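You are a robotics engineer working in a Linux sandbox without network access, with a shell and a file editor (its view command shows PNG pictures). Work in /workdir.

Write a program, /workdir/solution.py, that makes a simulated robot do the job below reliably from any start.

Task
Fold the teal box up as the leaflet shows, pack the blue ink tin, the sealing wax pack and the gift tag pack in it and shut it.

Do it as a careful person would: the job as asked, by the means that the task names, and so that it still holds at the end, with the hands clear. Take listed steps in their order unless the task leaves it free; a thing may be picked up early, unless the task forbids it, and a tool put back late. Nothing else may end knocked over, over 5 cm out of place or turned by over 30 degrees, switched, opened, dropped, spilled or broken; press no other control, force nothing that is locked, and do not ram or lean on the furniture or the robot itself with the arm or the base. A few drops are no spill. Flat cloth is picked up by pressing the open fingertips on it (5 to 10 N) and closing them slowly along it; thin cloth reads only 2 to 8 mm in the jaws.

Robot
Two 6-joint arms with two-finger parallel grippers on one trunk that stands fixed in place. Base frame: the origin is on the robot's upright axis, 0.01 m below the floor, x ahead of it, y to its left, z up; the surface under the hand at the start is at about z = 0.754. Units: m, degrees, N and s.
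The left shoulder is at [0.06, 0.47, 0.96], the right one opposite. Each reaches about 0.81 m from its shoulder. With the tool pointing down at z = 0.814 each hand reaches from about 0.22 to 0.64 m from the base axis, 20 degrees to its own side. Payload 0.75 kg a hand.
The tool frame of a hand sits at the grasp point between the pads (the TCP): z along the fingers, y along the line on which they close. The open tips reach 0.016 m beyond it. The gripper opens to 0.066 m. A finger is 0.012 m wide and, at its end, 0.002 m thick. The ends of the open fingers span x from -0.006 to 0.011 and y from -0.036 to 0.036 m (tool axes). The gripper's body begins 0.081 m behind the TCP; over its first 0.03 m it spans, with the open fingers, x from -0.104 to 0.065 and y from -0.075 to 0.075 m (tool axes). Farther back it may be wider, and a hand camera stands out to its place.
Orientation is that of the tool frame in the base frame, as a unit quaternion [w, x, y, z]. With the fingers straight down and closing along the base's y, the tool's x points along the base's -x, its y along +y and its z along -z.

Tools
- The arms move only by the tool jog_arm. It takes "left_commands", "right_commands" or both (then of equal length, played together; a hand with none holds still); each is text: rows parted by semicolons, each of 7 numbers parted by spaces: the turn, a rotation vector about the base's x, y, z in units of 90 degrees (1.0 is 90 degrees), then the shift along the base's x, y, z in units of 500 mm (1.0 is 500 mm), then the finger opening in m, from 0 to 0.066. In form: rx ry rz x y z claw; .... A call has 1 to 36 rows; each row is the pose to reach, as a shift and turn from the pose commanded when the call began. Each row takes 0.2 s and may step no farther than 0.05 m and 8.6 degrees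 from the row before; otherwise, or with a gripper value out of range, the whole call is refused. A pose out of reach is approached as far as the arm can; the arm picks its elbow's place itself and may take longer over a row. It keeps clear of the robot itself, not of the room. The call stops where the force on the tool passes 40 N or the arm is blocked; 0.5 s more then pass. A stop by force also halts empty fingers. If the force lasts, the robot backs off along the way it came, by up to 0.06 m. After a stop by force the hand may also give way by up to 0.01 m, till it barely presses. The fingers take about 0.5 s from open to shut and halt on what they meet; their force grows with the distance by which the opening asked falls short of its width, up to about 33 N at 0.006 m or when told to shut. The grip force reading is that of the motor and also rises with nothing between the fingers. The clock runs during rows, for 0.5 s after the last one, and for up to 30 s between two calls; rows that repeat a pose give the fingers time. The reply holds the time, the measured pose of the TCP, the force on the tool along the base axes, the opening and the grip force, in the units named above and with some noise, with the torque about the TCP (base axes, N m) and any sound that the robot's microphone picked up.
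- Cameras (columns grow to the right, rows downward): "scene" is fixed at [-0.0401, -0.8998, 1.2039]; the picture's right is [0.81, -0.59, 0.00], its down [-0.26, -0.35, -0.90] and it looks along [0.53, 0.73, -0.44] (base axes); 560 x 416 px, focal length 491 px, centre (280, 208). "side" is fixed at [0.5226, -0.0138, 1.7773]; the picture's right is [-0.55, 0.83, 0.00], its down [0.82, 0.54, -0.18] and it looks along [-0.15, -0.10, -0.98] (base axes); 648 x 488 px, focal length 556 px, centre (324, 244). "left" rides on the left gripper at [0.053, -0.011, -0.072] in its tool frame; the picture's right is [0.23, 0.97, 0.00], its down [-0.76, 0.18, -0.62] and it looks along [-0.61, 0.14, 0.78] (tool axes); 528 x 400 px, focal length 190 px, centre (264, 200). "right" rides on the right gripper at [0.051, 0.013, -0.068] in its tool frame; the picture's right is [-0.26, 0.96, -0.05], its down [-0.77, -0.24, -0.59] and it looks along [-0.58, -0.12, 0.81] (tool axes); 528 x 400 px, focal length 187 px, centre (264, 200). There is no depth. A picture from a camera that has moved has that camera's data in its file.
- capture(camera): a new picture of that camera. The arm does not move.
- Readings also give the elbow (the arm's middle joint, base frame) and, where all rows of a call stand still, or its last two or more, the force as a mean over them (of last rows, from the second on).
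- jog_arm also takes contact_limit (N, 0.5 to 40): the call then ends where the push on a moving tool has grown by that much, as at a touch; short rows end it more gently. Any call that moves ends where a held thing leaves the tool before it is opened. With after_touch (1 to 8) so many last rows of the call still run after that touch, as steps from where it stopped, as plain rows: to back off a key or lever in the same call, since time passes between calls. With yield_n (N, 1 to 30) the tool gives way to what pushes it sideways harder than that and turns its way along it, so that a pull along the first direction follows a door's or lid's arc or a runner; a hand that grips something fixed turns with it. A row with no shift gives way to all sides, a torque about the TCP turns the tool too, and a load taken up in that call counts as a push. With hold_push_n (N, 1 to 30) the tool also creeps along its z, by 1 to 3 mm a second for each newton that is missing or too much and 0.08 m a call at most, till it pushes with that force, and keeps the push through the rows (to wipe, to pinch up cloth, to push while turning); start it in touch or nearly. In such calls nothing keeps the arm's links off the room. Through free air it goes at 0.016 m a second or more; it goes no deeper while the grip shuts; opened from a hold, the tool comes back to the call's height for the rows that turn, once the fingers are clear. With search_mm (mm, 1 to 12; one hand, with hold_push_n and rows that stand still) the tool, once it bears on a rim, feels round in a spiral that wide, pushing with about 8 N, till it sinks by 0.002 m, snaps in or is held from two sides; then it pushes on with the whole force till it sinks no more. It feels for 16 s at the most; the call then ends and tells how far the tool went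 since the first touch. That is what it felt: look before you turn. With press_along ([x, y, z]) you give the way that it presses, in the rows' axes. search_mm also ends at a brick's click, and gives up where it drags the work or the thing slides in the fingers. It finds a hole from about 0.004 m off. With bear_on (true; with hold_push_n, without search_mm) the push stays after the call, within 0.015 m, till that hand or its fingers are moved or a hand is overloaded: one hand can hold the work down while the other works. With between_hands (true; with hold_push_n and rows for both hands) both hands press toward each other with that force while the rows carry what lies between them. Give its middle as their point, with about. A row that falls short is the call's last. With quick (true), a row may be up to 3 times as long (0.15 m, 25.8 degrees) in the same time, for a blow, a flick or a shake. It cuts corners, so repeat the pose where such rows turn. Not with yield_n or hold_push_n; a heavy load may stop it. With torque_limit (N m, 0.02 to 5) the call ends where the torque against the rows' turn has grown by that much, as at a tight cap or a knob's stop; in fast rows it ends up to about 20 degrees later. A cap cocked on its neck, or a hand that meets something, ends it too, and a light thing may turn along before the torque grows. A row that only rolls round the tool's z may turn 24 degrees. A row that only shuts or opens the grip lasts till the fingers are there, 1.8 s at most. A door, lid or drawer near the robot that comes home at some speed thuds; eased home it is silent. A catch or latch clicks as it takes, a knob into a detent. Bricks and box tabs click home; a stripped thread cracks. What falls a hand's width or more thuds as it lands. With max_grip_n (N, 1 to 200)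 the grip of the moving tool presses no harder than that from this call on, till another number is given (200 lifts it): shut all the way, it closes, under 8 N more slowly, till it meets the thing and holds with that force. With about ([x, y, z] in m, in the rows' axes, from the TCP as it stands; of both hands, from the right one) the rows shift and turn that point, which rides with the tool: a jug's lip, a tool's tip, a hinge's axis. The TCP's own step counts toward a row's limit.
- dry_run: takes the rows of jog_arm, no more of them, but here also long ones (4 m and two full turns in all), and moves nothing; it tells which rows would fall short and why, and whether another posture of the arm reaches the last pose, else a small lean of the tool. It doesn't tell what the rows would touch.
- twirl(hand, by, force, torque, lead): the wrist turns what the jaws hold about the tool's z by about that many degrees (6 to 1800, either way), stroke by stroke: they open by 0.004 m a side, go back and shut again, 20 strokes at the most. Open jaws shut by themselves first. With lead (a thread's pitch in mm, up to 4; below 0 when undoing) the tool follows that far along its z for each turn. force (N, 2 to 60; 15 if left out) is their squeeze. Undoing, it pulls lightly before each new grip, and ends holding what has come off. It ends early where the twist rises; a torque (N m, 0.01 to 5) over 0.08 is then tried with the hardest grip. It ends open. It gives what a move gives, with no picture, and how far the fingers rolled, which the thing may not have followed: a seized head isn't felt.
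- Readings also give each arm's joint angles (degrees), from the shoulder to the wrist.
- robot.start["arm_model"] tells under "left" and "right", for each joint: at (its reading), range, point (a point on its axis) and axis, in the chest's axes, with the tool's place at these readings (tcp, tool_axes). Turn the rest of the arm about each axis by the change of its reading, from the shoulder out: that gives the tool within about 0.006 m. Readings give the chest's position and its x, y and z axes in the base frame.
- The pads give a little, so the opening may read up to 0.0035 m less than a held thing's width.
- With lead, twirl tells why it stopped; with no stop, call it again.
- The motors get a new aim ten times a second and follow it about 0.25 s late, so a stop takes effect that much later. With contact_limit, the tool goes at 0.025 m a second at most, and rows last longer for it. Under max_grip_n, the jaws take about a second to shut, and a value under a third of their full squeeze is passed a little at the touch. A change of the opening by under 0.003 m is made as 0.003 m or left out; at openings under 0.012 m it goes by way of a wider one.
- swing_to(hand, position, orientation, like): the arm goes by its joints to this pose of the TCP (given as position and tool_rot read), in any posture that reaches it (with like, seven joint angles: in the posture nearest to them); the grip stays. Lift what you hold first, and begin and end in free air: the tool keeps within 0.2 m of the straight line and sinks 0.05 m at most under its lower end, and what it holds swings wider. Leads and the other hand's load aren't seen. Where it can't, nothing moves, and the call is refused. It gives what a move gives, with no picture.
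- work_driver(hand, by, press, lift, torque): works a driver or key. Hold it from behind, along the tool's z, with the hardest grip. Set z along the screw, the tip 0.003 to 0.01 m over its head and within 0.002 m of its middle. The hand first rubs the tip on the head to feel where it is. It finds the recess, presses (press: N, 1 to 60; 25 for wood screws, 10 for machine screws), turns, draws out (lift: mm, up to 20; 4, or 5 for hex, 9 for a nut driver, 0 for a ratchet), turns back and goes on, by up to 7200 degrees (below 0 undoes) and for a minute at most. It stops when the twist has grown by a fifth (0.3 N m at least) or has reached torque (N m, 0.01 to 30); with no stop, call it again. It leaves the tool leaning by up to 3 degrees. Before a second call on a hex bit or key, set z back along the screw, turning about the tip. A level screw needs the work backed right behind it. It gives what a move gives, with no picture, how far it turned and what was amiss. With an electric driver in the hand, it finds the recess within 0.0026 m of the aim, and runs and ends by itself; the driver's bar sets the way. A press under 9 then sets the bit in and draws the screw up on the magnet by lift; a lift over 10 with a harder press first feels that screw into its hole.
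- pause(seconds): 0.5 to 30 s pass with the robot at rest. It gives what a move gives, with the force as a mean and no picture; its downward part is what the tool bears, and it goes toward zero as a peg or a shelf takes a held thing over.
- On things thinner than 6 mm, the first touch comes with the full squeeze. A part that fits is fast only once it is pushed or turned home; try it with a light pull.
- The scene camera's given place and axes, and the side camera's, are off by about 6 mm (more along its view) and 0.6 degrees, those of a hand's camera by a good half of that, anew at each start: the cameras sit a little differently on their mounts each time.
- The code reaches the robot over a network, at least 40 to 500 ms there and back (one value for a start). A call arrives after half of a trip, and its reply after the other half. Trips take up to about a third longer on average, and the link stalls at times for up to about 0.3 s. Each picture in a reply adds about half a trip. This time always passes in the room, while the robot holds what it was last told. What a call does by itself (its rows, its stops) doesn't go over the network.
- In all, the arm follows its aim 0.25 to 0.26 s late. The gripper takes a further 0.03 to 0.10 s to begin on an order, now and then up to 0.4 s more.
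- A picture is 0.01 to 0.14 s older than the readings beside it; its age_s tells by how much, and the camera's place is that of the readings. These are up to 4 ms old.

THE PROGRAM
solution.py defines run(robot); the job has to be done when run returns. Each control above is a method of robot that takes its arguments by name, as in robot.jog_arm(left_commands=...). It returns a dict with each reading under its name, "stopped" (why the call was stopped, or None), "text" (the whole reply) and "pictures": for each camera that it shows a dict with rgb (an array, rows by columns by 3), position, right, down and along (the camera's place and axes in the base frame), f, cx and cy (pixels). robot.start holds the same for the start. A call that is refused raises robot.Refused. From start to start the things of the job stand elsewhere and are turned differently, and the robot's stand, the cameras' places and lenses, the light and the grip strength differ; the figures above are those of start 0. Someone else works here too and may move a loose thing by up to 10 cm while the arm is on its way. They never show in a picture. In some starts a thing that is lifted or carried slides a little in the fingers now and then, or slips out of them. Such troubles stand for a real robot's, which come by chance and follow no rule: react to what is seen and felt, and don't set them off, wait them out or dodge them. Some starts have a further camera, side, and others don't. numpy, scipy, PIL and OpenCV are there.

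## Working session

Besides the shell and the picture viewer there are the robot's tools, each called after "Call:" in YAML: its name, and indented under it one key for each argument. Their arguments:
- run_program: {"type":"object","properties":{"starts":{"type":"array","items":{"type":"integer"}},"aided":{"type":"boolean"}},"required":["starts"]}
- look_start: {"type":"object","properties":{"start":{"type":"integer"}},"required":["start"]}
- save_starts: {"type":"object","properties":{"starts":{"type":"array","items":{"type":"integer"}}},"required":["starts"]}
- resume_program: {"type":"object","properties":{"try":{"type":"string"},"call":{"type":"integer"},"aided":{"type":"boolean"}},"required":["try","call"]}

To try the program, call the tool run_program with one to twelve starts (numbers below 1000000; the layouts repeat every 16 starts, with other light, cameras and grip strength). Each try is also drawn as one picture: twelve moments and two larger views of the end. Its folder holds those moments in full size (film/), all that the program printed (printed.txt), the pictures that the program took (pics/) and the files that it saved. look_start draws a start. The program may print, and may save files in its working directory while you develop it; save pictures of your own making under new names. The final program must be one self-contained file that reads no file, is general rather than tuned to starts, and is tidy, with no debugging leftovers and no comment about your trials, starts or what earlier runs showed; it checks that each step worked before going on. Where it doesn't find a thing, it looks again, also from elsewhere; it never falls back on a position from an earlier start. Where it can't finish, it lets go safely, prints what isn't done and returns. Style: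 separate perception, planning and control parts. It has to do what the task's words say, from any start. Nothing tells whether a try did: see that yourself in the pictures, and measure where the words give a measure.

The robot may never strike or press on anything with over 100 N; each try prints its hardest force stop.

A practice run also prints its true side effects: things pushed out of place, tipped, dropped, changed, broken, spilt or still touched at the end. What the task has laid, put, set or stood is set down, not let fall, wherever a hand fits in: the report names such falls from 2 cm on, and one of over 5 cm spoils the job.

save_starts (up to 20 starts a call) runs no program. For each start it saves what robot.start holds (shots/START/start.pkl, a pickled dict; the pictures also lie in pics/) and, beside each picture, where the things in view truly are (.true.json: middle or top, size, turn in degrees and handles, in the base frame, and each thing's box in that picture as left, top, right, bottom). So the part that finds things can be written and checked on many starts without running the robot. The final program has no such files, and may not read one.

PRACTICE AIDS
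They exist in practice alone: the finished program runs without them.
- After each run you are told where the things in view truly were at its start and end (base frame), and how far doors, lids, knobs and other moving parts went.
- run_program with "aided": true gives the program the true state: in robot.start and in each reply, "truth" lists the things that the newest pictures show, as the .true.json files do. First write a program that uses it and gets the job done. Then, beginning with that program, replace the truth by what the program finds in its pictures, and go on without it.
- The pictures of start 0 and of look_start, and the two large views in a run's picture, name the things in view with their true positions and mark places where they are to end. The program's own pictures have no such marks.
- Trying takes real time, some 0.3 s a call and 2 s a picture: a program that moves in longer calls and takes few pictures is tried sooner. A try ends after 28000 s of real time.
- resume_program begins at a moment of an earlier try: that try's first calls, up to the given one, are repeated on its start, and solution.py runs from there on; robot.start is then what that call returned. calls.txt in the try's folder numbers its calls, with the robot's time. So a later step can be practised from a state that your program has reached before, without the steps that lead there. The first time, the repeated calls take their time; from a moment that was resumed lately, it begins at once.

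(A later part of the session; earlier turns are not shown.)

```bash
cd /workdir && cat src/c_control.py src/e_plan.py
```

```text
# ======================================================================================
# Control
# ======================================================================================

FAST, BRISK, WORK, SLOW = (0.04, 8), (0.012, 7), (0.008, 4), (0.004, 2.5)     # m, degrees a row
GENTLE = 9                                                                    # N, to grip a pack


class Unfinished(Exception):
    """A step of the job could not be done."""


class Stopped(Exception):
    """A move was cut short; the hand now rests where it had got to."""


class Slipped(Stopped):
    """The hand has lost its load."""


class Mark:
    """A waypoint: pose of the fingertips, opening, and the force that they bear down with."""

    def __init__(self, tip, width=OPEN, press=0.0):
        self.tip, self.width, self.press = tip, width, press

    def toward(self, other, s):
        return Mark(between(self.tip, other.tip, s), self.width + s * (other.width - self.width),
                    self.press + s * (other.press - self.press))

    def moved(self, t):
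        return Mark(t @ self.tip, self.width, self.press)

    def raised(self, height):
        return Mark(shift(height * EZ) @ self.tip, self.width)

    def opened(self, width):
        return Mark(self.tip, width, self.press)

    def pressed(self, press):
        return Mark(self.tip, self.width, press)


class Move:
    """A line of a script: one hand passes these waypoints, then holds still for some seconds."""

    def __init__(self, arm, *marks, speed=WORK, hold=0, grip=200):
        self.arm, self.marks, self.speed, self.hold, self.grip = arm, marks, speed, hold, grip


class Travel(Move):
    """A move by any way through free air; with no waypoint, to the hand's parking place."""


class Release(Move):
    """A move in which the hand lets go of its load."""


class Encore(Move):
    """A move that is left out once the tabs have clicked."""


class Thread(Move):
    """A move against a spring whose last step goes down behind an edge.

    Where that step is blocked it is tried again, each time farther on by the nudge.
    """

    def __init__(self, arm, *marks, nudge):
        super().__init__(arm, *marks)
        self.nudge = nudge


class Arm:
    """What is known of one arm: its calibration, its readings and its last command.

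    All poses that come in or go out are true poses of the fingertips' middle.
    """

    SAG = vec(0, 0, 0.85, 0, 0, 0)                           # degrees per metre of lever
    STIFFNESS = np.radians([175, 245, 250, 60, 100, 20])     # N m per degree

    def __init__(self, name, start):
        self.name = name
        self.kin = Kinematics(start["arm_model"][name])
        self.side = np.sign(self.kin.shoulder[1])
        self.calibration = np.zeros(11)    # joint offsets, shift and tilt of the base
        self.sense = np.zeros(6)           # which way each joint last moved, -1 to 1
        self.load = None                   # the pack in the hand, in the frame of the fingertips
        self.read(start)
        self.command = self.tool
        self.goal, self.goal_q = Mark(self.tip), self.q

    def read(self, reply):
        w, x, y, z = reply[self.name + "_tool_rot"]
        self.tool = pose(Rotation.from_quat([x, y, z, w]).as_matrix(),
                         reply[self.name + "_position"])
        self.q = self.kin.inverse(self.tool)
        self.opening = reply[self.name + "_width"]
        self.force = np.array(reply[self.name + "_contact_force"])

    def levers(self, q, point=vec(0, 0, -0.1)):
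        """The lever about each joint of a weight at that point of the hand."""
        tool, points, axes = self.kin.chain(q)
        arm = apply(tool, point)[..., None, :] - points
        return axes[..., 1] * arm[..., 0] - axes[..., 0] * arm[..., 1]

    def base(self):
        r = rot(np.append(self.calibration[9:11], 0))
        return pose(r, self.kin.shoulder - r @ self.kin.shoulder + self.calibration[6:9])

    def true_tool(self, q):
        return self.base() @ self.kin.forward(q + self.calibration[:6] + self.SAG * self.levers(q))

    def ideal_tool(self, tip):
        return inverse(self.base()) @ tip @ inverse(TIP)

    def joints_for(self, tip):
        """The motor angles that put the fingertips there."""
        q = self.kin.inverse(self.ideal_tool(tip))
        return q - self.calibration[:6] - self.SAG * self.levers(q)

    @property
    def tip(self):
        return self.true_tool(self.q) @ TIP

    def lag(self, q):
        """Where the soft joints rest against their aim: (mean, half width of the dead band)."""
        g = self.levers(q)
        shoulder, elbow = 4.95 * g[1] - 2.05 * g[2] - g[4], 2.0 * g[2] - 0.5 * g[4]
        return (vec(0, 0.05 + 0.61 * shoulder, elbow, 5 * g[3], 4 * g[4], 0),
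                vec(0.28, 0.05 + 0.39 * shoulder, 0.15 + 0.65 * elbow, 0.15, 0.12, 0.35))

    def loaded_joints(self, mark):
        """The motor angles for a waypoint, with the joints wound up to give its force."""
        q = self.joints_for(mark.tip)
        return q + mark.press * self.levers(q, TIP[:3, 3]) / self.STIFFNESS

    def aim(self, mark):
        """The pose to command so that the fingertips come to rest at the waypoint."""
        q = self.loaded_joints(mark)
        self.sense = np.clip(self.sense + (q - self.goal_q) / 0.08, -1, 1)
        self.goal, self.goal_q = mark, q
        mean, friction = self.lag(q)
        sense = self.sense.copy()
        sense[1] = np.interp(mark.press, (12, 22), (sense[1], 1))    # it keeps up a hard press
        return self.kin.forward(q - mean + sense * friction)


class Hands:
    """Moves the arms along paths of fingertip poses."""

    MAX_ROWS = 36

    def __init__(self, robot):
        self.robot = robot
        self.arms = self.left, self.right = Arm("left", robot.start), Arm("right", robot.start)
        self.clicked = False

    def other(self, arm):
        return self.right if arm is self.left else self.left

    def take(self, reply):
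        for arm in self.arms:
            arm.read(reply)
        self.clicked |= bool(re.search("heard:.*click", reply["text"]))
        return reply

    def run(self, move):
        if isinstance(move, Encore) and self.clicked:
            return
        if isinstance(move, Release):
            self.follow(move.arm, move.marks, SLOW)
            move.arm.load = None
        elif isinstance(move, Thread):
            self.thread(move.arm, move.marks, move.nudge)
        else:
            self.follow(move.arm, move.marks, move.speed, move.grip)
        if move.hold:
            self.take(self.robot.pause(seconds=move.hold))

    def thread(self, arm, marks, nudge):
        """What the joints of both arms give sideways at one waypoint is added to the next."""
        (*way, top, bottom), given = marks, np.zeros(3)
        backer, rest = self.other(arm), self.other(arm).tip
        for k in range(4):
            for mark in [mark.moved(shift(k * nudge)) for mark in (*way, top, top)]:
                self.follow(arm, [mark.moved(shift(given))], WORK)
                lacking = (mark.tip - arm.tip + backer.tip - rest)[:2, 3]
                given[:2] = (given[:2] + 0.8 * lacking).clip(-0.025, 0.025)
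            self.follow(arm, [bottom.moved(shift(k * nudge + given))], WORK)
            if arm.tip[2, 3] < bottom.tip[2, 3] + 0.005:
                return
            way = []
        raise Stopped("the way down is blocked")

    def settle(self, arm):
        """Take the present pose as the aim, so that the hand no longer bears on anything."""
        arm.goal_q, arm.sense = arm.q, np.zeros(6)
        self.set_command(arm, arm.aim(Mark(arm.tip, arm.goal.width).raised(0.003)))

    def set_command(self, arm, command):
        """Go by the joints; afterwards the commanded pose is known exactly."""
        x, y, z, w = Rotation.from_matrix(command[:3, :3]).as_quat().tolist()
        readings = arm.kin.inverse(command) * np.where((1, 0, 0, 1, 0, 1), -arm.side, 1)
        arm.command = command
        with suppress(self.robot.Refused):
            for _ in range(3):
                if not self.take(self.robot.swing_to(
                        hand=arm.name, position=command[:3, 3].tolist(), orientation=[w, x, y, z],
                        like=np.insert(readings, 2, 0).tolist()))["stopped"]:
                    return

    def follow(self, arm, marks, speed, grip=200):
        rows, grip = self.rows(arm, marks, speed), GENTLE if arm.load else grip
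        while rows:
            rows = self.subdivided(arm.command, rows)
            batch = rows[:self.MAX_ROWS]
            text = "; ".join(self.written(arm.command, row) for row in batch)
            reply = self.take(self.robot.jog_arm(max_grip_n=grip, **{arm.name + "_commands": text}))
            stop = re.search(r"stopped in row (\d+)", reply["text"])
            done = int(stop.group(1)) if stop else len(batch)
            last, rows = rows[done - 1], rows[done:]
            arm.command = last.tip
            trouble = reply["stopped"] or ("out of reach" in reply["text"]) * "out of reach"
            short = max(map(float, re.findall(r"short by ([\d.]+) m", reply["text"])), default=1)
            card_slid_off = "left the tool" in trouble and not arm.load
            if card_slid_off or (short < 0.005 and not reply["stopped"]):
                for each in (arm, self.other(arm)):
                    self.set_command(each, each.command)
            elif trouble:
                arm.goal = arm.goal.opened(last.width)
                for each in (arm, self.other(arm)):
                    self.settle(each)
                if "left the tool" in trouble:
                    arm.load = None
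                    raise Slipped(trouble)
                raise Stopped(trouble)

    @staticmethod
    def rows(arm, marks, speed):
        """The tool poses and openings to command."""
        rows = []
        for mark in marks:
            last = arm.goal
            distance, angle = gap(last.tip, mark.tip)
            distance = max(distance, abs(last.width - mark.width) / 1.5,
                           abs(last.press - mark.press) * MM)
            count = int(max(distance / speed[0], angle / speed[1])) + 1
            steps = [last.toward(mark, (k + 1) / count) for k in range(count)]
            rows += [Mark(arm.aim(step), step.width) for step in steps]
        return rows

    @staticmethod
    def subdivided(command, rows):
        """The same rows, with more between those that step too far."""
        more = []
        for last, row in zip([Mark(command, rows[0].width)] + rows, rows):
            distance, angle = gap(last.tip, row.tip)
            count = int(max(distance / 0.049, angle / 8.5)) + 1
            more += [last.toward(row, (k + 1) / count) for k in range(count)]
        return more

    @staticmethod
    def written(command, row):
        turned = rotvec(row.tip[:3, :3] @ command[:3, :3].T) / (np.pi / 2)
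        shifted = (row.tip[:3, 3] - command[:3, 3]) / 0.5
        return " ".join("%.6f" % v for v in (*turned, *shifted, np.clip(row.width, 0, OPEN)))


# ======================================================================================
# Planning: where the hands can go, and where the box has to be for that
# ======================================================================================

DOWN = np.diag([-1.0, 1, -1])      # fingers down, closing along y
REACH = 0.598                      # from the shoulder to the wrist
TRUNK = vec(0.182, 0.836)          # a hand stays ahead of this x or above this z
STRAIGHT_WRIST = 9                 # degrees; with less bend the wrist can't follow a path
AMPLE = 0.025                      # more leeway than this is no better


def wrist_offset(arm, tip):
    return apply(arm.ideal_tool(tip), -arm.kin.HAND * EZ) - arm.kin.shoulder


def leeway(arm, mark, room, low_things=True):
    """How far (m) a waypoint is from the arm's limits, the robot's trunk and the room's things."""
    q, points = arm.loaded_joints(mark), HAND_CORNERS.at(mark)
    told = HAND_CORNERS.at(Mark(arm.kin.forward(q) @ TIP, mark.width))
    clear = [(told[..., ::2] - TRUNK).max(-1),
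             (points[..., ::2] - TRUNK).max(-1) + 0.015,
             np.linalg.norm((points - arm.kin.shoulder)[..., :2], axis=-1) - 0.12,
             room.clearance(points, low_things),
             np.where(points[..., 2] < room.z + 0.01, room.to_edge[Grid.cells(points)], 1)]
    return np.min([np.min(clear, (0, -1)),
                   REACH - np.linalg.norm(wrist_offset(arm, mark.tip), axis=-1),
                   0.004 * (np.minimum(q - arm.kin.low, arm.kin.high - q).min(-1) - 2),
                   0.002 * (q[..., 4] - STRAIGHT_WRIST)], 0)


def headroom(mark, tops):
    """How far the hand's body is above what stands under it."""
    body = apply(mark.tip @ inverse(TIP), HAND_BODY.points)
    return (body[:, 2] - tops[Grid.cells(body)]).min()


def worth(leeway):
    return np.interp(leeway, (-1, 0, 0.01, AMPLE), (-5, 0, 0.01, 0.016))


class Plan:
    """One way to do a step: its script, and what speaks against it (as metres of leeway).

    The limit is that part of its leeway that doesn't depend on where the box lies.
    """

    def __init__(self, script, cost=0.0, limit=AMPLE):
        first = script[0]
        roll = first.arm.joints_for(first.marks[0].tip)[5] - first.arm.q[5]
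        self.script, self.arm, self.cost = script, first.arm, cost + 1e-5 * abs(roll)
        self.limit = min(limit, self.between_hands() - 0.012)

    def between_hands(self):
        least, near = 1.0, {}
        for move in self.script:
            near.pop(move.arm, None)
            for other, mark in product(near.values(), move.marks):
                least = min(least, cdist(HAND_EDGES.at(other), HAND_EDGES.at(mark)).min())
            if move.marks:
                near[move.arm] = move.marks[-1]
        return least

    def tightest(self, room, displacement):
        """The least leeway with the box displaced so, and the arm and waypoint that have it."""
        found = []
        for arm in {move.arm for move in self.script}:
            marks = [mark for move in self.script if move.arm is arm for mark in move.marks]
            values = leeway(arm, stacked(marks).moved(displacement), room)
            found.append((values.min(), arm, marks[values.argmin()]))
        return min(found, key=lambda entry: entry[0])


def stacked(marks):
    return Mark(np.array([mark.tip for mark in marks]), np.array([mark.width for mark in marks]),
                np.array([[mark.press] for mark in marks]))


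STAY = np.eye(4)[None], vec(AMPLE), vec(0)


def displacements(box, room):
    """Where the box could be slid to: the transforms, its leeway there, and their cost."""
    x, y, yaw = np.mgrid[0.25:0.5:0.005, -0.38:0.08:0.02, -20:31:5].reshape(3, -1)
    moves = np.vstack([STAY[0], level_pose(x, y, room.z, yaw) @ inverse(box.frame)])
    outline = box.points[:len(box.points) // 2:4]
    points = apply(moves, outline)
    corners = apply(moves @ box.frame, np.c_[PANELS["floor"].outline, np.zeros(4)] * MM)
    clear = room.clearance(points).min(1)
    halfway = room.clearance((points + outline) / 2).min(1) - min(0, clear[0])
    on_table = room.to_edge[Grid.cells(corners)].min(1) - 0.015
    limit = np.min([on_table, 2 * clear - 0.006, np.where(halfway < 0, halfway, 1),
                    points[..., 0].min(1) - 0.15,
                    room.to_edge[Grid.cells(points)].min(1) + 0.06], 0)
    cost = 0.008 + 0.03 * np.linalg.norm(points - outline, axis=-1).mean(1)
    limit[0], cost[0] = min(on_table[0], max(2 * clear[0] + 0.008, -0.005)), 0
    possible = (limit > 0) & (box.ajar > 45) | (cost == 0)
    return moves[possible], limit[possible], cost[possible]


def choose(plans, room, options=STAY):
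    """The best pair of a plan and a displacement of the box, and its leeway.

    Each pair has an upper bound on its leeway. The most promising one is checked in full; if it
    falls short, its tightest waypoint lowers that plan's bounds for all displacements.
    """
    moves, limit, cost = options
    bound = np.tile(np.minimum(limit, AMPLE), (len(plans), 1))
    cost = np.add.outer([plan.cost - worth(plan.limit) for plan in plans], cost)
    while True:
        p, m = np.unravel_index((worth(bound) - cost).argmax(), bound.shape)
        least, arm, mark = plans[p].tightest(room, moves[m])
        if least > bound[p, m] - 1e-6:
            return plans[p], moves[m], min(bound[p, m], plans[p].limit)
        bound[p] = np.minimum(bound[p], leeway(arm, mark.moved(moves), room))
        bound[p, m] = least


def within_reach(arm, tip):
    """The pose, drawn toward the shoulder if it is too far."""
    wrist = wrist_offset(arm, tip)
    excess = np.hypot(*wrist[:2]) - np.sqrt(max((REACH - 0.002) ** 2 - wrist[2] ** 2, 0))
    return shift(-max(excess, 0) * unit(wrist * (1, 1, 0))) @ tip


def route(arm, goal, tops):
    """Waypoints to a goal: straight by the joints, but lifted over what stands in the way."""
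    load = arm.load.points if arm.load else np.zeros((0, 3))
    first, last = arm.joints_for(arm.goal.tip), arm.joints_for(goal.tip)
    count = int(np.max(np.abs(last - first) / (15, 15, 20, 30, 30, 30))) + 1
    tips = arm.true_tool(np.linspace(first, last, 6 * count + 1)) @ TIP
    points = np.concatenate([HAND_EDGES.at(Mark(tips)), apply(tips, load)], 1)
    lacks = (cv2.dilate(tops, disc(4))[Grid.cells(points)] + 0.01 - points[..., 2]).max(1)
    lifts = np.array([lacks[max(6 * k - 5, 0):6 * k + 6].max() for k in range(count + 1)])
    lifts = np.minimum(np.maximum.accumulate(lifts), np.maximum.accumulate(lifts[::-1])[::-1])
    marks = [Mark(within_reach(arm, shift(max(lift, 0) * EZ) @ tip), goal.width)
             for lift, tip in zip(lifts, tips[::6])]
    return [marks[0].opened(arm.goal.width)] * int(lifts[0] > 0) + marks[1:] + [goal]


def leaning(arm, target, lean):
    """The turn that leans a hand at this place toward its shoulder."""
    return turn(unit(np.cross(EZ, arm.kin.shoulder - target)), lean)


def gaze(axes, target, height):
    """The pose with these axes whose camera, that much higher, has the target in clear view."""
    ray = axes @ vec(-0.25, 0, 1)
    return pose(axes, target + ray * height / ray[2]) @ shift(vec(-0.052, 0, 0.07)) @ TIP


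def survey_poses(arm, frame):
    """Views of the blank and its surroundings in very different postures of the arm."""
    # target (mm in the box frame), roll, lean, lean to the side, height of the camera
    table = {"right": [(0, 0, 50, 0, 0, 300), (110, -80, 50, 15, -15, 300),
                       (70, -400, 10, 10, 0, 320), (0, -200, -50, 0, 0, 200),
                       (60, -240, -140, 0, 0, 180), (80, 40, -80, 0, 15, 180),
                       (-50, 60, 0, -15, 0, 180), (0, -20, 140, 35, 0, 200),
                       (-50, -230, 120, 0, 10, 180), (70, -110, 80, 25, -25, 190)],
             "left": [(0, 100, 70, 15, 0, 300), (120, 230, 50, 15, -15, 300),
                      (40, 380, 30, 5, 0, 340), (0, 150, -25, 0, 0, 240),
                      (0, 110, -25, 35, 0, 180), (-50, 130, -110, 10, 0, 190),
                      (40, 90, -110, 35, 10, 190), (0, 140, 150, 15, 0, 200),
                      (-40, 150, 65, 0, 15, 180), (50, 80, 65, 35, -15, 180)]}
    for x, y, roll, lean, sideways, height in table[arm.name]:
        target = apply(frame, vec(x, y, 0) * MM)
        axes = (turn(EZ, bearing(target - arm.kin.shoulder)) @ turn(EY, -lean)
                @ turn(EX, arm.side * sideways) @ turn(EZ, arm.side * roll) @ DOWN)
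        tip = within_reach(arm, gaze(axes, target, height * MM))
        tip[0, 3] = max(tip[0, 3], 0.25)
        yield Mark(tip)


def viewpoints(arms, room, frame, height, spread):
    """An arm, and two poses that show it a frame's origin from either side along its x."""
    target, best = frame[:3, 3], []
    for arm, lean, roll in product(arms, range(0, 41, 8), (90, -90, 55, -55, 125, -125)):
        axes = leaning(arm, target, lean) @ turn(EZ, bearing(frame[:3, 0]) + roll) @ DOWN
        tips = [gaze(axes, target + s * spread * frame[:3, 0], height) for s in (1, -1)]
        tips.sort(key=lambda tip: gap(tip, arm.goal.tip)[0])
        worth = (min(0.01, leeway(arm, Mark(np.array(tips)), room).min()) - 1e-4 * lean
                 - 1e-5 * abs(arm.joints_for(tips[0])[5] - arm.q[5]) - 0.001 * (abs(roll) != 90))
        best.append((worth, arm, [Mark(within_reach(arm, tip)) for tip in tips]))
    return max(best, key=lambda entry: entry[0])[1:]
```

```bash
cd /workdir && cat src/d_perception.py
```

```text
# ======================================================================================
# Perception
# ======================================================================================

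def camera_pose(picture):
    axes = np.array([picture["right"], picture["down"], picture["along"]]).T
    return pose(Rotation.from_matrix(axes).as_matrix(), picture["position"])


def sample(image, pixels):
    """Values at an (n, m, 2) array of pixel positions; NaN outside the picture."""
    return cv2.remap(image, pixels.astype(np.float32), None, cv2.INTER_LINEAR,
                     borderValue=(np.nan,) * 3)


class View:
    """A picture and the place that it was taken from."""

    NEAR = 0.015

    def __init__(self, picture):
        self.rgb = cv2.GaussianBlur(picture["rgb"].astype(np.float32), (0, 0), 0.7) + 4
        self.hue = self.rgb / self.rgb.sum(2, keepdims=True)
        self.teal = 1 - 3 * self.hue[..., 0]
        self.focal, self.centre = picture["f"], vec(picture["cx"], picture["cy"]) - 0.5
        self.pose = camera_pose(picture)
        self.hidden = np.zeros(self.teal.shape, bool)
        self.field = None      # 1 on the thing sought, -1 or less beside it, NaN where hidden

    def hide(self, solid):
        self.hidden |= cv2.dilate(self.paint(solid), np.ones((11, 11), np.uint8)) > 0

    def seek(self, image, beside, on):
        """Look for a thing by its value in this image, and by that of its background."""
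        field = np.clip(2 * (image - beside) / (on - beside) - 1, -2, 1)
        self.field = np.where(self.hidden, np.nan, field).astype(np.float32)

    def project(self, points):
        local = (points - self.pose[:3, 3]) @ self.pose[:3, :3]
        return self.centre + self.focal * local[..., :2] / np.maximum(local[..., 2:], 1e-3)

    def ahead(self, points):
        return (points - self.pose[:3, 3]) @ self.pose[:3, 2] > self.NEAR

    def on_level(self, pixels, z):
        """Where the rays through these pixels meet that height."""
        rays = np.c_[(pixels - self.centre) / self.focal, np.ones(len(pixels))]
        rays = rays @ self.pose[:3, :3].T
        return self.pose[:3, 3] + rays * (z - self.pose[2, 3]) / np.minimum(rays[:, 2:], -1e-3)

    def paint(self, solid, scale=1):
        """The pixels where the solid would show its colour."""
        def corners(points):
            return np.int32(((self.project(points) + 0.5) * scale - 0.5) * 8)
        mask = np.zeros(np.multiply(self.teal.shape, scale), np.uint8)
        pixels, ahead = corners(solid.points), self.ahead(solid.points)
        for part in solid.parts:
            if ahead[part].sum() > 2:
                cv2.fillConvexPoly(mask, cv2.convexHull(pixels[part[ahead[part]]]), 1, shift=3)
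        quads = solid.blemishes(self.pose[:3, 3])
        for quad in corners(quads[self.ahead(quads).all(1)]):
            cv2.fillConvexPoly(mask, quad, 0, shift=3)
        return mask

    def overlap(self, solid):
        return np.nansum(self.field[self.paint(solid) > 0])

    def outline(self, solid):
        """The solid's points that lie on an edge in the picture, and the outward normals there."""
        pixels = self.project(solid.points)
        along = self.project(solid.points + solid.halves) - pixels
        normals = along[:, ::-1] * (1, -1) / (np.linalg.norm(along, axis=1, keepdims=True) + 1e-9)
        probes = (np.array([pixels - 0.7 * normals, pixels + 0.7 * normals]) + 0.5) * 3 - 0.5
        inner, outer = cv2.remap(self.paint(solid, 3), probes.astype(np.float32), None,
                                 cv2.INTER_NEAREST, borderMode=cv2.BORDER_REPLICATE).astype(int)
        seen = np.isfinite(sample(self.field, pixels[None])[0]) & self.ahead(solid.points)
        index = np.flatnonzero((inner != outer) & seen)
        return index, pixels[index], (normals * (inner - outer)[:, None])[index]

    def match(self, solid, reach):
        """Search along the normals: point numbers, edge pixels, normals, and which were found."""
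        index, pixels, normals = self.outline(solid)
        if not len(index):
            return index, pixels, normals, np.zeros(0, bool)
        steps = np.arange(-reach - 2, reach + 2.1, 0.5)
        values = sample(self.field, pixels[:, None] + normals[:, None] * steps[:, None])
        drop, steps = np.nan_to_num(values[:, :-4] - values[:, 4:], nan=-1), steps[2:-2]
        before, here, after = drop[:, :-2], drop[:, 1:-1], drop[:, 2:]
        peaks = np.where((here >= before) & (here > after) & (np.minimum(before, after) > 0),
                         np.minimum(here, 1), 0)
        best = np.arange(len(index)), np.argmax(peaks / (1 + (steps[1:-1] / reach) ** 2), 1)
        a, b, c = before[best], here[best], after[best]
        offsets = steps[1:-1][best[1]] + 0.25 * (a - c) / np.minimum(a - 2 * b + c, -1e-6)
        return index, pixels + normals * offsets[:, None], normals, peaks[best] > 0.4


def fit_edges(views, model, spread, reaches):
    """The parameters that lay a model's edges on those in the pictures.

    model(x) returns the solid, and may set the views' poses. spread is how far each parameter is
    likely to be from zero. Also returns, for each view, the share of the edges that were met.
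    """
    x = np.zeros(len(spread))
    for reach in reaches:
        solid = model(x)
        matches = [view.match(solid, reach) for view in views]
        found = np.concatenate([match[3] for match in matches])
        miss = edge_misses(views, solid, matches)
        slopes = np.array([edge_misses(views, model(x + 0.01 * step), matches) - miss
                           for step in np.diag(spread)]) / 0.01
        change = np.zeros(len(x))
        for _ in range(10):
            weighted = slopes * 0.1 * found / ((reach / 5) ** 2 + (miss + change @ slopes) ** 2)
            change = -np.linalg.solve(weighted @ slopes.T + np.eye(len(x)),
                                      weighted @ miss + x / spread)
        x = x + change * spread
    met = found & (np.abs(edge_misses(views, model(x), matches)) < 1.5)
    ends = np.cumsum([len(match[0]) for match in matches])[:-1]
    return x, np.array([part.sum() / (len(part) + 5) for part in np.split(met, ends)])


def edge_misses(views, solid, matches):
    return np.concatenate([((view.project(solid.points[index]) - pixels) * normals).sum(1)
                           for view, (index, pixels, normals, _) in zip(views, matches)])


def climb(score, steps, halvings):
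    """The parameters with the best score near zero, by ever finer steps in each."""
    x, best = np.zeros(len(steps)), score(np.zeros(len(steps)))
    for k in range(halvings + 1):
        moves = np.vstack([np.diag(steps), -np.diag(steps)]) / 2 ** k
        for _ in range(12):
            last = best
            for move in moves:
                value = score(x + move)
                if value > best:
                    x, best = x + move, value
            if best == last:
                break
    return x


class Grid:
    """The table as a picture from above: rows along x, columns along y."""

    STEP, CORNER, SHAPE = 0.004, vec(0.05, -0.8), (200, 375)

    @classmethod
    def points(cls, z):
        xy = np.indices(cls.SHAPE).transpose(1, 2, 0) * cls.STEP + cls.CORNER
        return np.dstack([xy, np.full(cls.SHAPE, z)])

    @classmethod
    def of(cls, view, image, z):
        points = cls.points(z)
        image = np.where(view.hidden, np.nan, image).astype(np.float32)
        return sample(image, np.where(view.ahead(points)[..., None], view.project(points), -9))

    @classmethod
    def cells(cls, points):
        cell = np.round((points[..., :2] - cls.CORNER) / cls.STEP).astype(int)
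        return tuple(np.moveaxis(np.clip(cell, 0, np.subtract(cls.SHAPE, 1)), -1, 0))

    @classmethod
    def tops(cls, solid):
        """The z of the highest part of the solid over each cell; 0 beside it."""
        tops = np.zeros(cls.SHAPE, np.float32)
        cells, z = np.int32(cls.cells(solid.points)).T[:, ::-1], solid.points[:, 2]
        terraces = [(top, part[z[part] > top - 0.03]) for part in solid.parts
                    for top in np.arange(z[part].max(), z[part].min() - MM, -0.03)]
        for top, part in sorted(terraces, key=lambda terrace: terrace[0]):
            cv2.fillConvexPoly(tops, cv2.convexHull(cells[part]), top)
        return tops

    @classmethod
    def distances(cls, mask):
        """How far each cell is from the marked ones; negative among them."""
        outside, inside = (cv2.distanceTransform(np.uint8(m), cv2.DIST_L2, 5).clip(0.5, 999)
                           for m in (~mask, mask))
        return (outside - inside) * cls.STEP


def disc(radius):
    return cv2.getStructuringElement(cv2.MORPH_ELLIPSE, (2 * radius + 1,) * 2)


def quantile(maps, share):
    """For each cell, over those maps that show it."""
    ordered = np.sort(maps, 0)
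    rank = np.ceil((np.isfinite(ordered).sum(0) - 1).clip(0) * share - 0.49).astype(int)
    return np.take_along_axis(ordered, rank[None], 0)[0]


def spot(evidence, thing, yaws, band):
    """The thing, moved to where the evidence best fills a band (cells) inside its outline."""
    points, best, found = Grid.points(thing.frame[2, 3]), 0.55, None
    evidence = np.clip(np.nan_to_num(evidence), -1, 1).astype(np.float32)
    size = int(np.linalg.norm(thing.points - thing.frame[:3, 3], axis=1).max() / Grid.STEP) + 5
    for yaw in yaws:
        inside = np.float32(Grid.tops(thing.moved(level_pose(*points[size, size], yaw))) > 0)
        inside = inside[:2 * size + 1, :2 * size + 1]
        on = inside - cv2.erode(inside, np.ones((3, 3)), iterations=band)
        off = cv2.dilate(inside, disc(4)) - on
        fit = cv2.filter2D(evidence, -1, on / on.sum() - off / off.sum(),
                           borderType=cv2.BORDER_REPLICATE)
        if fit.max() > best:
            best = fit.max()
            found = thing.moved(level_pose(*points.reshape(-1, 3)[fit.argmax()], yaw))
    return found


def spot_box(views, box):
    maps = [np.clip((Grid.of(view, view.teal, box.frame[2, 3]) - 0.15) / 0.08, -1, 1)
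            for view in views]
    return spot(np.nansum(maps, 0), box, range(-75, 76, 3), 99)


class Eye:
    """The camera on one hand."""

    SPREAD = np.r_[[2] * 6, [0.005] * 3, [0.006] * 2, [0.006] * 3]

    def __init__(self, arm, picture):
        self.arm = arm
        self.given = inverse(arm.tool) @ camera_pose(picture)
        self.offset, self.twist = np.zeros(3), np.zeros(3)     # by which the given mount is off
        self.table, self.card = 0.0, 0.3                      # their tealness in this camera

    def mount(self):
        return TIP @ pose(rot(self.twist)) @ shift(self.offset - TIP[:3, 3]) @ self.given

    def view(self, picture, hidden=()):
        view = View(picture)
        view.eye, view.opening = self, self.arm.opening
        view.q = self.arm.kin.inverse(view.pose @ inverse(self.given))
        return self.prepare(view, hidden)

    def prepare(self, view, hidden=()):
        """Make the view show the box: mask the robot's own parts, and these hidden solids."""
        view.pose, view.hidden = self.mount(), np.zeros_like(view.hidden)
        view.hide(FINGERS.at(view.opening))
        self.locate(view)
        for solid in (SHELF, *hidden):
            view.hide(solid)
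        view.seek(view.teal, self.table, self.card)
        return view

    def locate(self, view):
        view.pose = self.arm.true_tool(view.q) @ self.mount()

    def find_fingers(self, views):
        """Correct the mount by where the open fingers stand in the pictures."""
        view, fingers = views[0], FINGER_ENDS.at(views[0].opening)
        light = np.percentile([v.rgb.mean(2) for v in views], 70, axis=0)
        view.pose = self.given
        on = view.paint(fingers) > 0
        ends = fingers.points[fingers.points[:, 2] > -0.008]
        near = view.paint(Solid(ends, None, [np.arange(len(ends))]))
        view.hidden = cv2.dilate(near, np.ones((31, 31), np.uint8)) == 0
        view.seek(light, np.percentile(light[~on & ~view.hidden], 40), np.median(light[on]))

        def model(x):
            return fingers.placed(shift(-x))
        self.offset = fit_edges([view], model, vec(5, 5, 5) * MM, (10, 6, 4, 2, 2))[0]

    def learn_colours(self, views, box):
        kernel, card, table = np.ones((9, 9), np.uint8), [], []
        for view in views:
            mask = view.paint(box)
            rim = cv2.dilate(mask, kernel, iterations=2) > cv2.dilate(mask, kernel)
            card += [view.teal[(cv2.erode(mask, kernel) > 0) & ~view.hidden]]
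            table += [view.teal[rim & ~view.hidden]]
        self.card, self.table = np.median(np.concatenate(card)), np.median(np.concatenate(table))


def calibrate(eyes, views, rough):
    """Fit both arms' errors and the flat blank's place to pictures of it from many postures."""
    def model(x):
        for eye, errors in zip(eyes, x[4:].reshape(len(eyes), -1)):
            eye.arm.calibration, eye.twist = errors[:11], errors[11:]
        for view in views:
            view.eye.locate(view)
        return rough.moved(rough.frame @ level_pose(*x[:4]))

    for eye in eyes:
        eye.find_fingers([view for view in views if view.eye is eye])
    for view in views:
        view.eye.prepare(view)
    rough = slide_to_fit(views[::3], rough)
    for eye in eyes:
        eye.learn_colours([view for view in views if view.eye is eye], rough)
    for view in views:
        view.eye.prepare(view)
    spread = np.r_[0.03, 0.03, 0.01, 5, np.tile(Eye.SPREAD, len(eyes))]
    x, met = fit_edges(views, model, spread, (30, 22, 15, 10, 6, 3, 2, 2))
    box = model(x)
    for eye in eyes:
        eye.learn_colours([view for view in views if view.eye is eye], box)
    return box, met


def slide_to_fit(views, box):
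    def moved(x):
        return box.moved(box.frame @ level_pose(x[0], x[1], 0, x[2]))
    return moved(climb(lambda x: overlap(views, moved(x)), (0.016, 0.016, 6), 3))


def overlap(views, solid):
    return sum(view.overlap(solid) for view in views)


def sweep(name, low, high):
    return [{name: angle} for angle in np.arange(low, high + 1, 3)]


def track(views, box, guesses, anywhere=False):
    """The box as these pictures show it, and the share of its edges that were met.

    Each guess gives angles for the creases that may have changed much.
    """
    def refold(box):
        return max(map(box.folded, guesses), key=partial(overlap, views))

    def refine(box):
        def model(x):
            angles = {name: box.angles[name] + change for name, change in zip(names, x[3:])}
            return Box(box.frame @ level_pose(x[0], x[1], 0, x[2]), {**box.angles, **angles})
        x, met = fit_edges(views, model, np.r_[0.01, 0.01, 3, unsure], (8, 5, 3, 2))
        return model(x), met.mean()

    parents = {PANELS[name].parent for name in guesses[0]}
    names = [name for name in box.angles
             if name in guesses[0] or name in parents or PANELS[name].parent in guesses[0]]
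    unsure = [7 if name in guesses[0] else 3 for name in names]
    firsts = [box, slide_to_fit(views, box), anywhere and spot_box(views, box)]
    return max((refine(refold(slide_to_fit(views, refold(first)))) for first in firsts if first),
               key=lambda fit: fit[1])


def seek_pack(view, name):
    """A pack is known by its coloured edges."""
    tint = np.where(view.hidden, 1, view.hue @ PACKS[name].tint)
    view.seek(cv2.morphologyEx(tint, cv2.MORPH_TOPHAT, disc(10)), 0.02, 0.12)


def spot_pack(views, name, room):
    """A pack's rough place on the table, or None."""
    points, maps = Grid.points(room.z + 0.019), []
    for view in views:
        seek_pack(view, name)
        ray = view.pose[:3, 3] - points
        steep = np.hypot(ray[..., 0], ray[..., 1]) < 0.9 * ray[..., 2]
        maps.append(np.where(steep, Grid.of(view, view.field, room.z + 0.019), np.nan))
    evidence = np.where(room.to_edge > -0.03, np.nan_to_num(quantile(maps, 0.7), nan=-1), -1)
    return spot(evidence, Pack(name, shift((room.z + 0.003) * EZ), PACKS[name].size),
                range(0, 180, 5), 2)


def measure_pack(views, rough, size_known=False):
    """A spotted pack's exact place and size, and the share of its edges that were met."""
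    def model(x):
        return Pack(rough.name, rough.frame @ level_pose(*x[:4]), rough.size + x[4:])
    for view in views:
        seek_pack(view, rough.name)
    unsure = 0.01 * MM if size_known else MM
    spread = np.r_[0.01, 0.01, 2 * unsure, 8, vec(5, 4, 1) * unsure]
    x, met = fit_edges(views, model, spread, (12, 8, 5, 3, 2))
    return model(x), met.max()


class Room:
    """Maps of the table: where it ends, and what stands on it."""

    SLOPE = polar(1, 35)      # the one tall thing near the work is the leaflet, which leans back
    TRAY, PACK = 0.014, 0.023

    def __init__(self, views, box):
        self.z = box.frame[2, 3]
        self.free = self.bare_table(views, box)
        hull = cv2.convexHull(cv2.findNonZero(np.uint8(self.free)))
        self.to_edge = -Grid.distances(cv2.fillConvexPoly(np.uint8(self.free), hull, 1) > 0)
        self.first_seen = {}
        self.note([])

    def bare_table(self, views, box):
        """The cells round the blank that have the table's colour in most views."""
        to_blank = Grid.distances(Grid.tops(box) > 0)
        rim, maps = (to_blank > 0.008) & (to_blank < 0.025), []
        for eye in {view.eye for view in views}:
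            seen = np.array([[Grid.of(view, image, self.z)
                              for image in (view.hue @ vec(-1, 1, 0), np.log(view.rgb[..., 1]))]
                             for view in views if view.eye is eye])
            maps += list(seen - np.nanmedian(seen[..., rim], (0, 2))[:, None, None])
        green, light = quantile(maps, 0.7)
        free = (green > -0.02) & (green < 0.04) & (light > -0.6) | (to_blank < 0.008)
        free = cv2.morphologyEx(cv2.medianBlur(np.uint8(free), 5), cv2.MORPH_OPEN, disc(3))
        patches = cv2.connectedComponents(free)[1]
        return patches == patches[Grid.cells(box.frame[:3, 3])]

    def note(self, packs):
        """What the packs first lie on is their tray; all other things count as tall."""
        def distances(group):
            return Grid.distances(sum(map(Grid.tops, group), np.zeros(Grid.SHAPE)) > 0)
        self.first_seen = {**{pack.name: pack for pack in packs}, **self.first_seen}
        self.to_packs = distances(packs)
        taken, by_packs = ~self.free & (self.to_edge > 0), distances(self.first_seen.values()) < 0.09
        self.to_tray = Grid.distances(taken & by_packs)
        self.to_tall = Grid.distances(~self.free & ~by_packs & (np.cumsum(self.free, 0) > 15))

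    def clearance(self, points, low_things=True):
        """How far these points are from the things on the table."""
        cells, height = Grid.cells(points), points[..., 2] - self.z
        clear = self.SLOPE[0] * self.to_tall[cells] + self.SLOPE[1] * height
        if low_things:
            for beside, top in ((self.to_tray, self.TRAY), (self.to_packs, self.PACK)):
                clear = np.minimum(clear, np.maximum(beside[cells], 2 * (height - top)))
        return clear

    def tops(self):
        tall = -self.to_tall * self.SLOPE[0] / self.SLOPE[1]
        low = self.PACK * (np.minimum(self.to_tray, self.to_packs) < 0)
        return self.z + np.maximum(tall.clip(0, 0.3), low)
```

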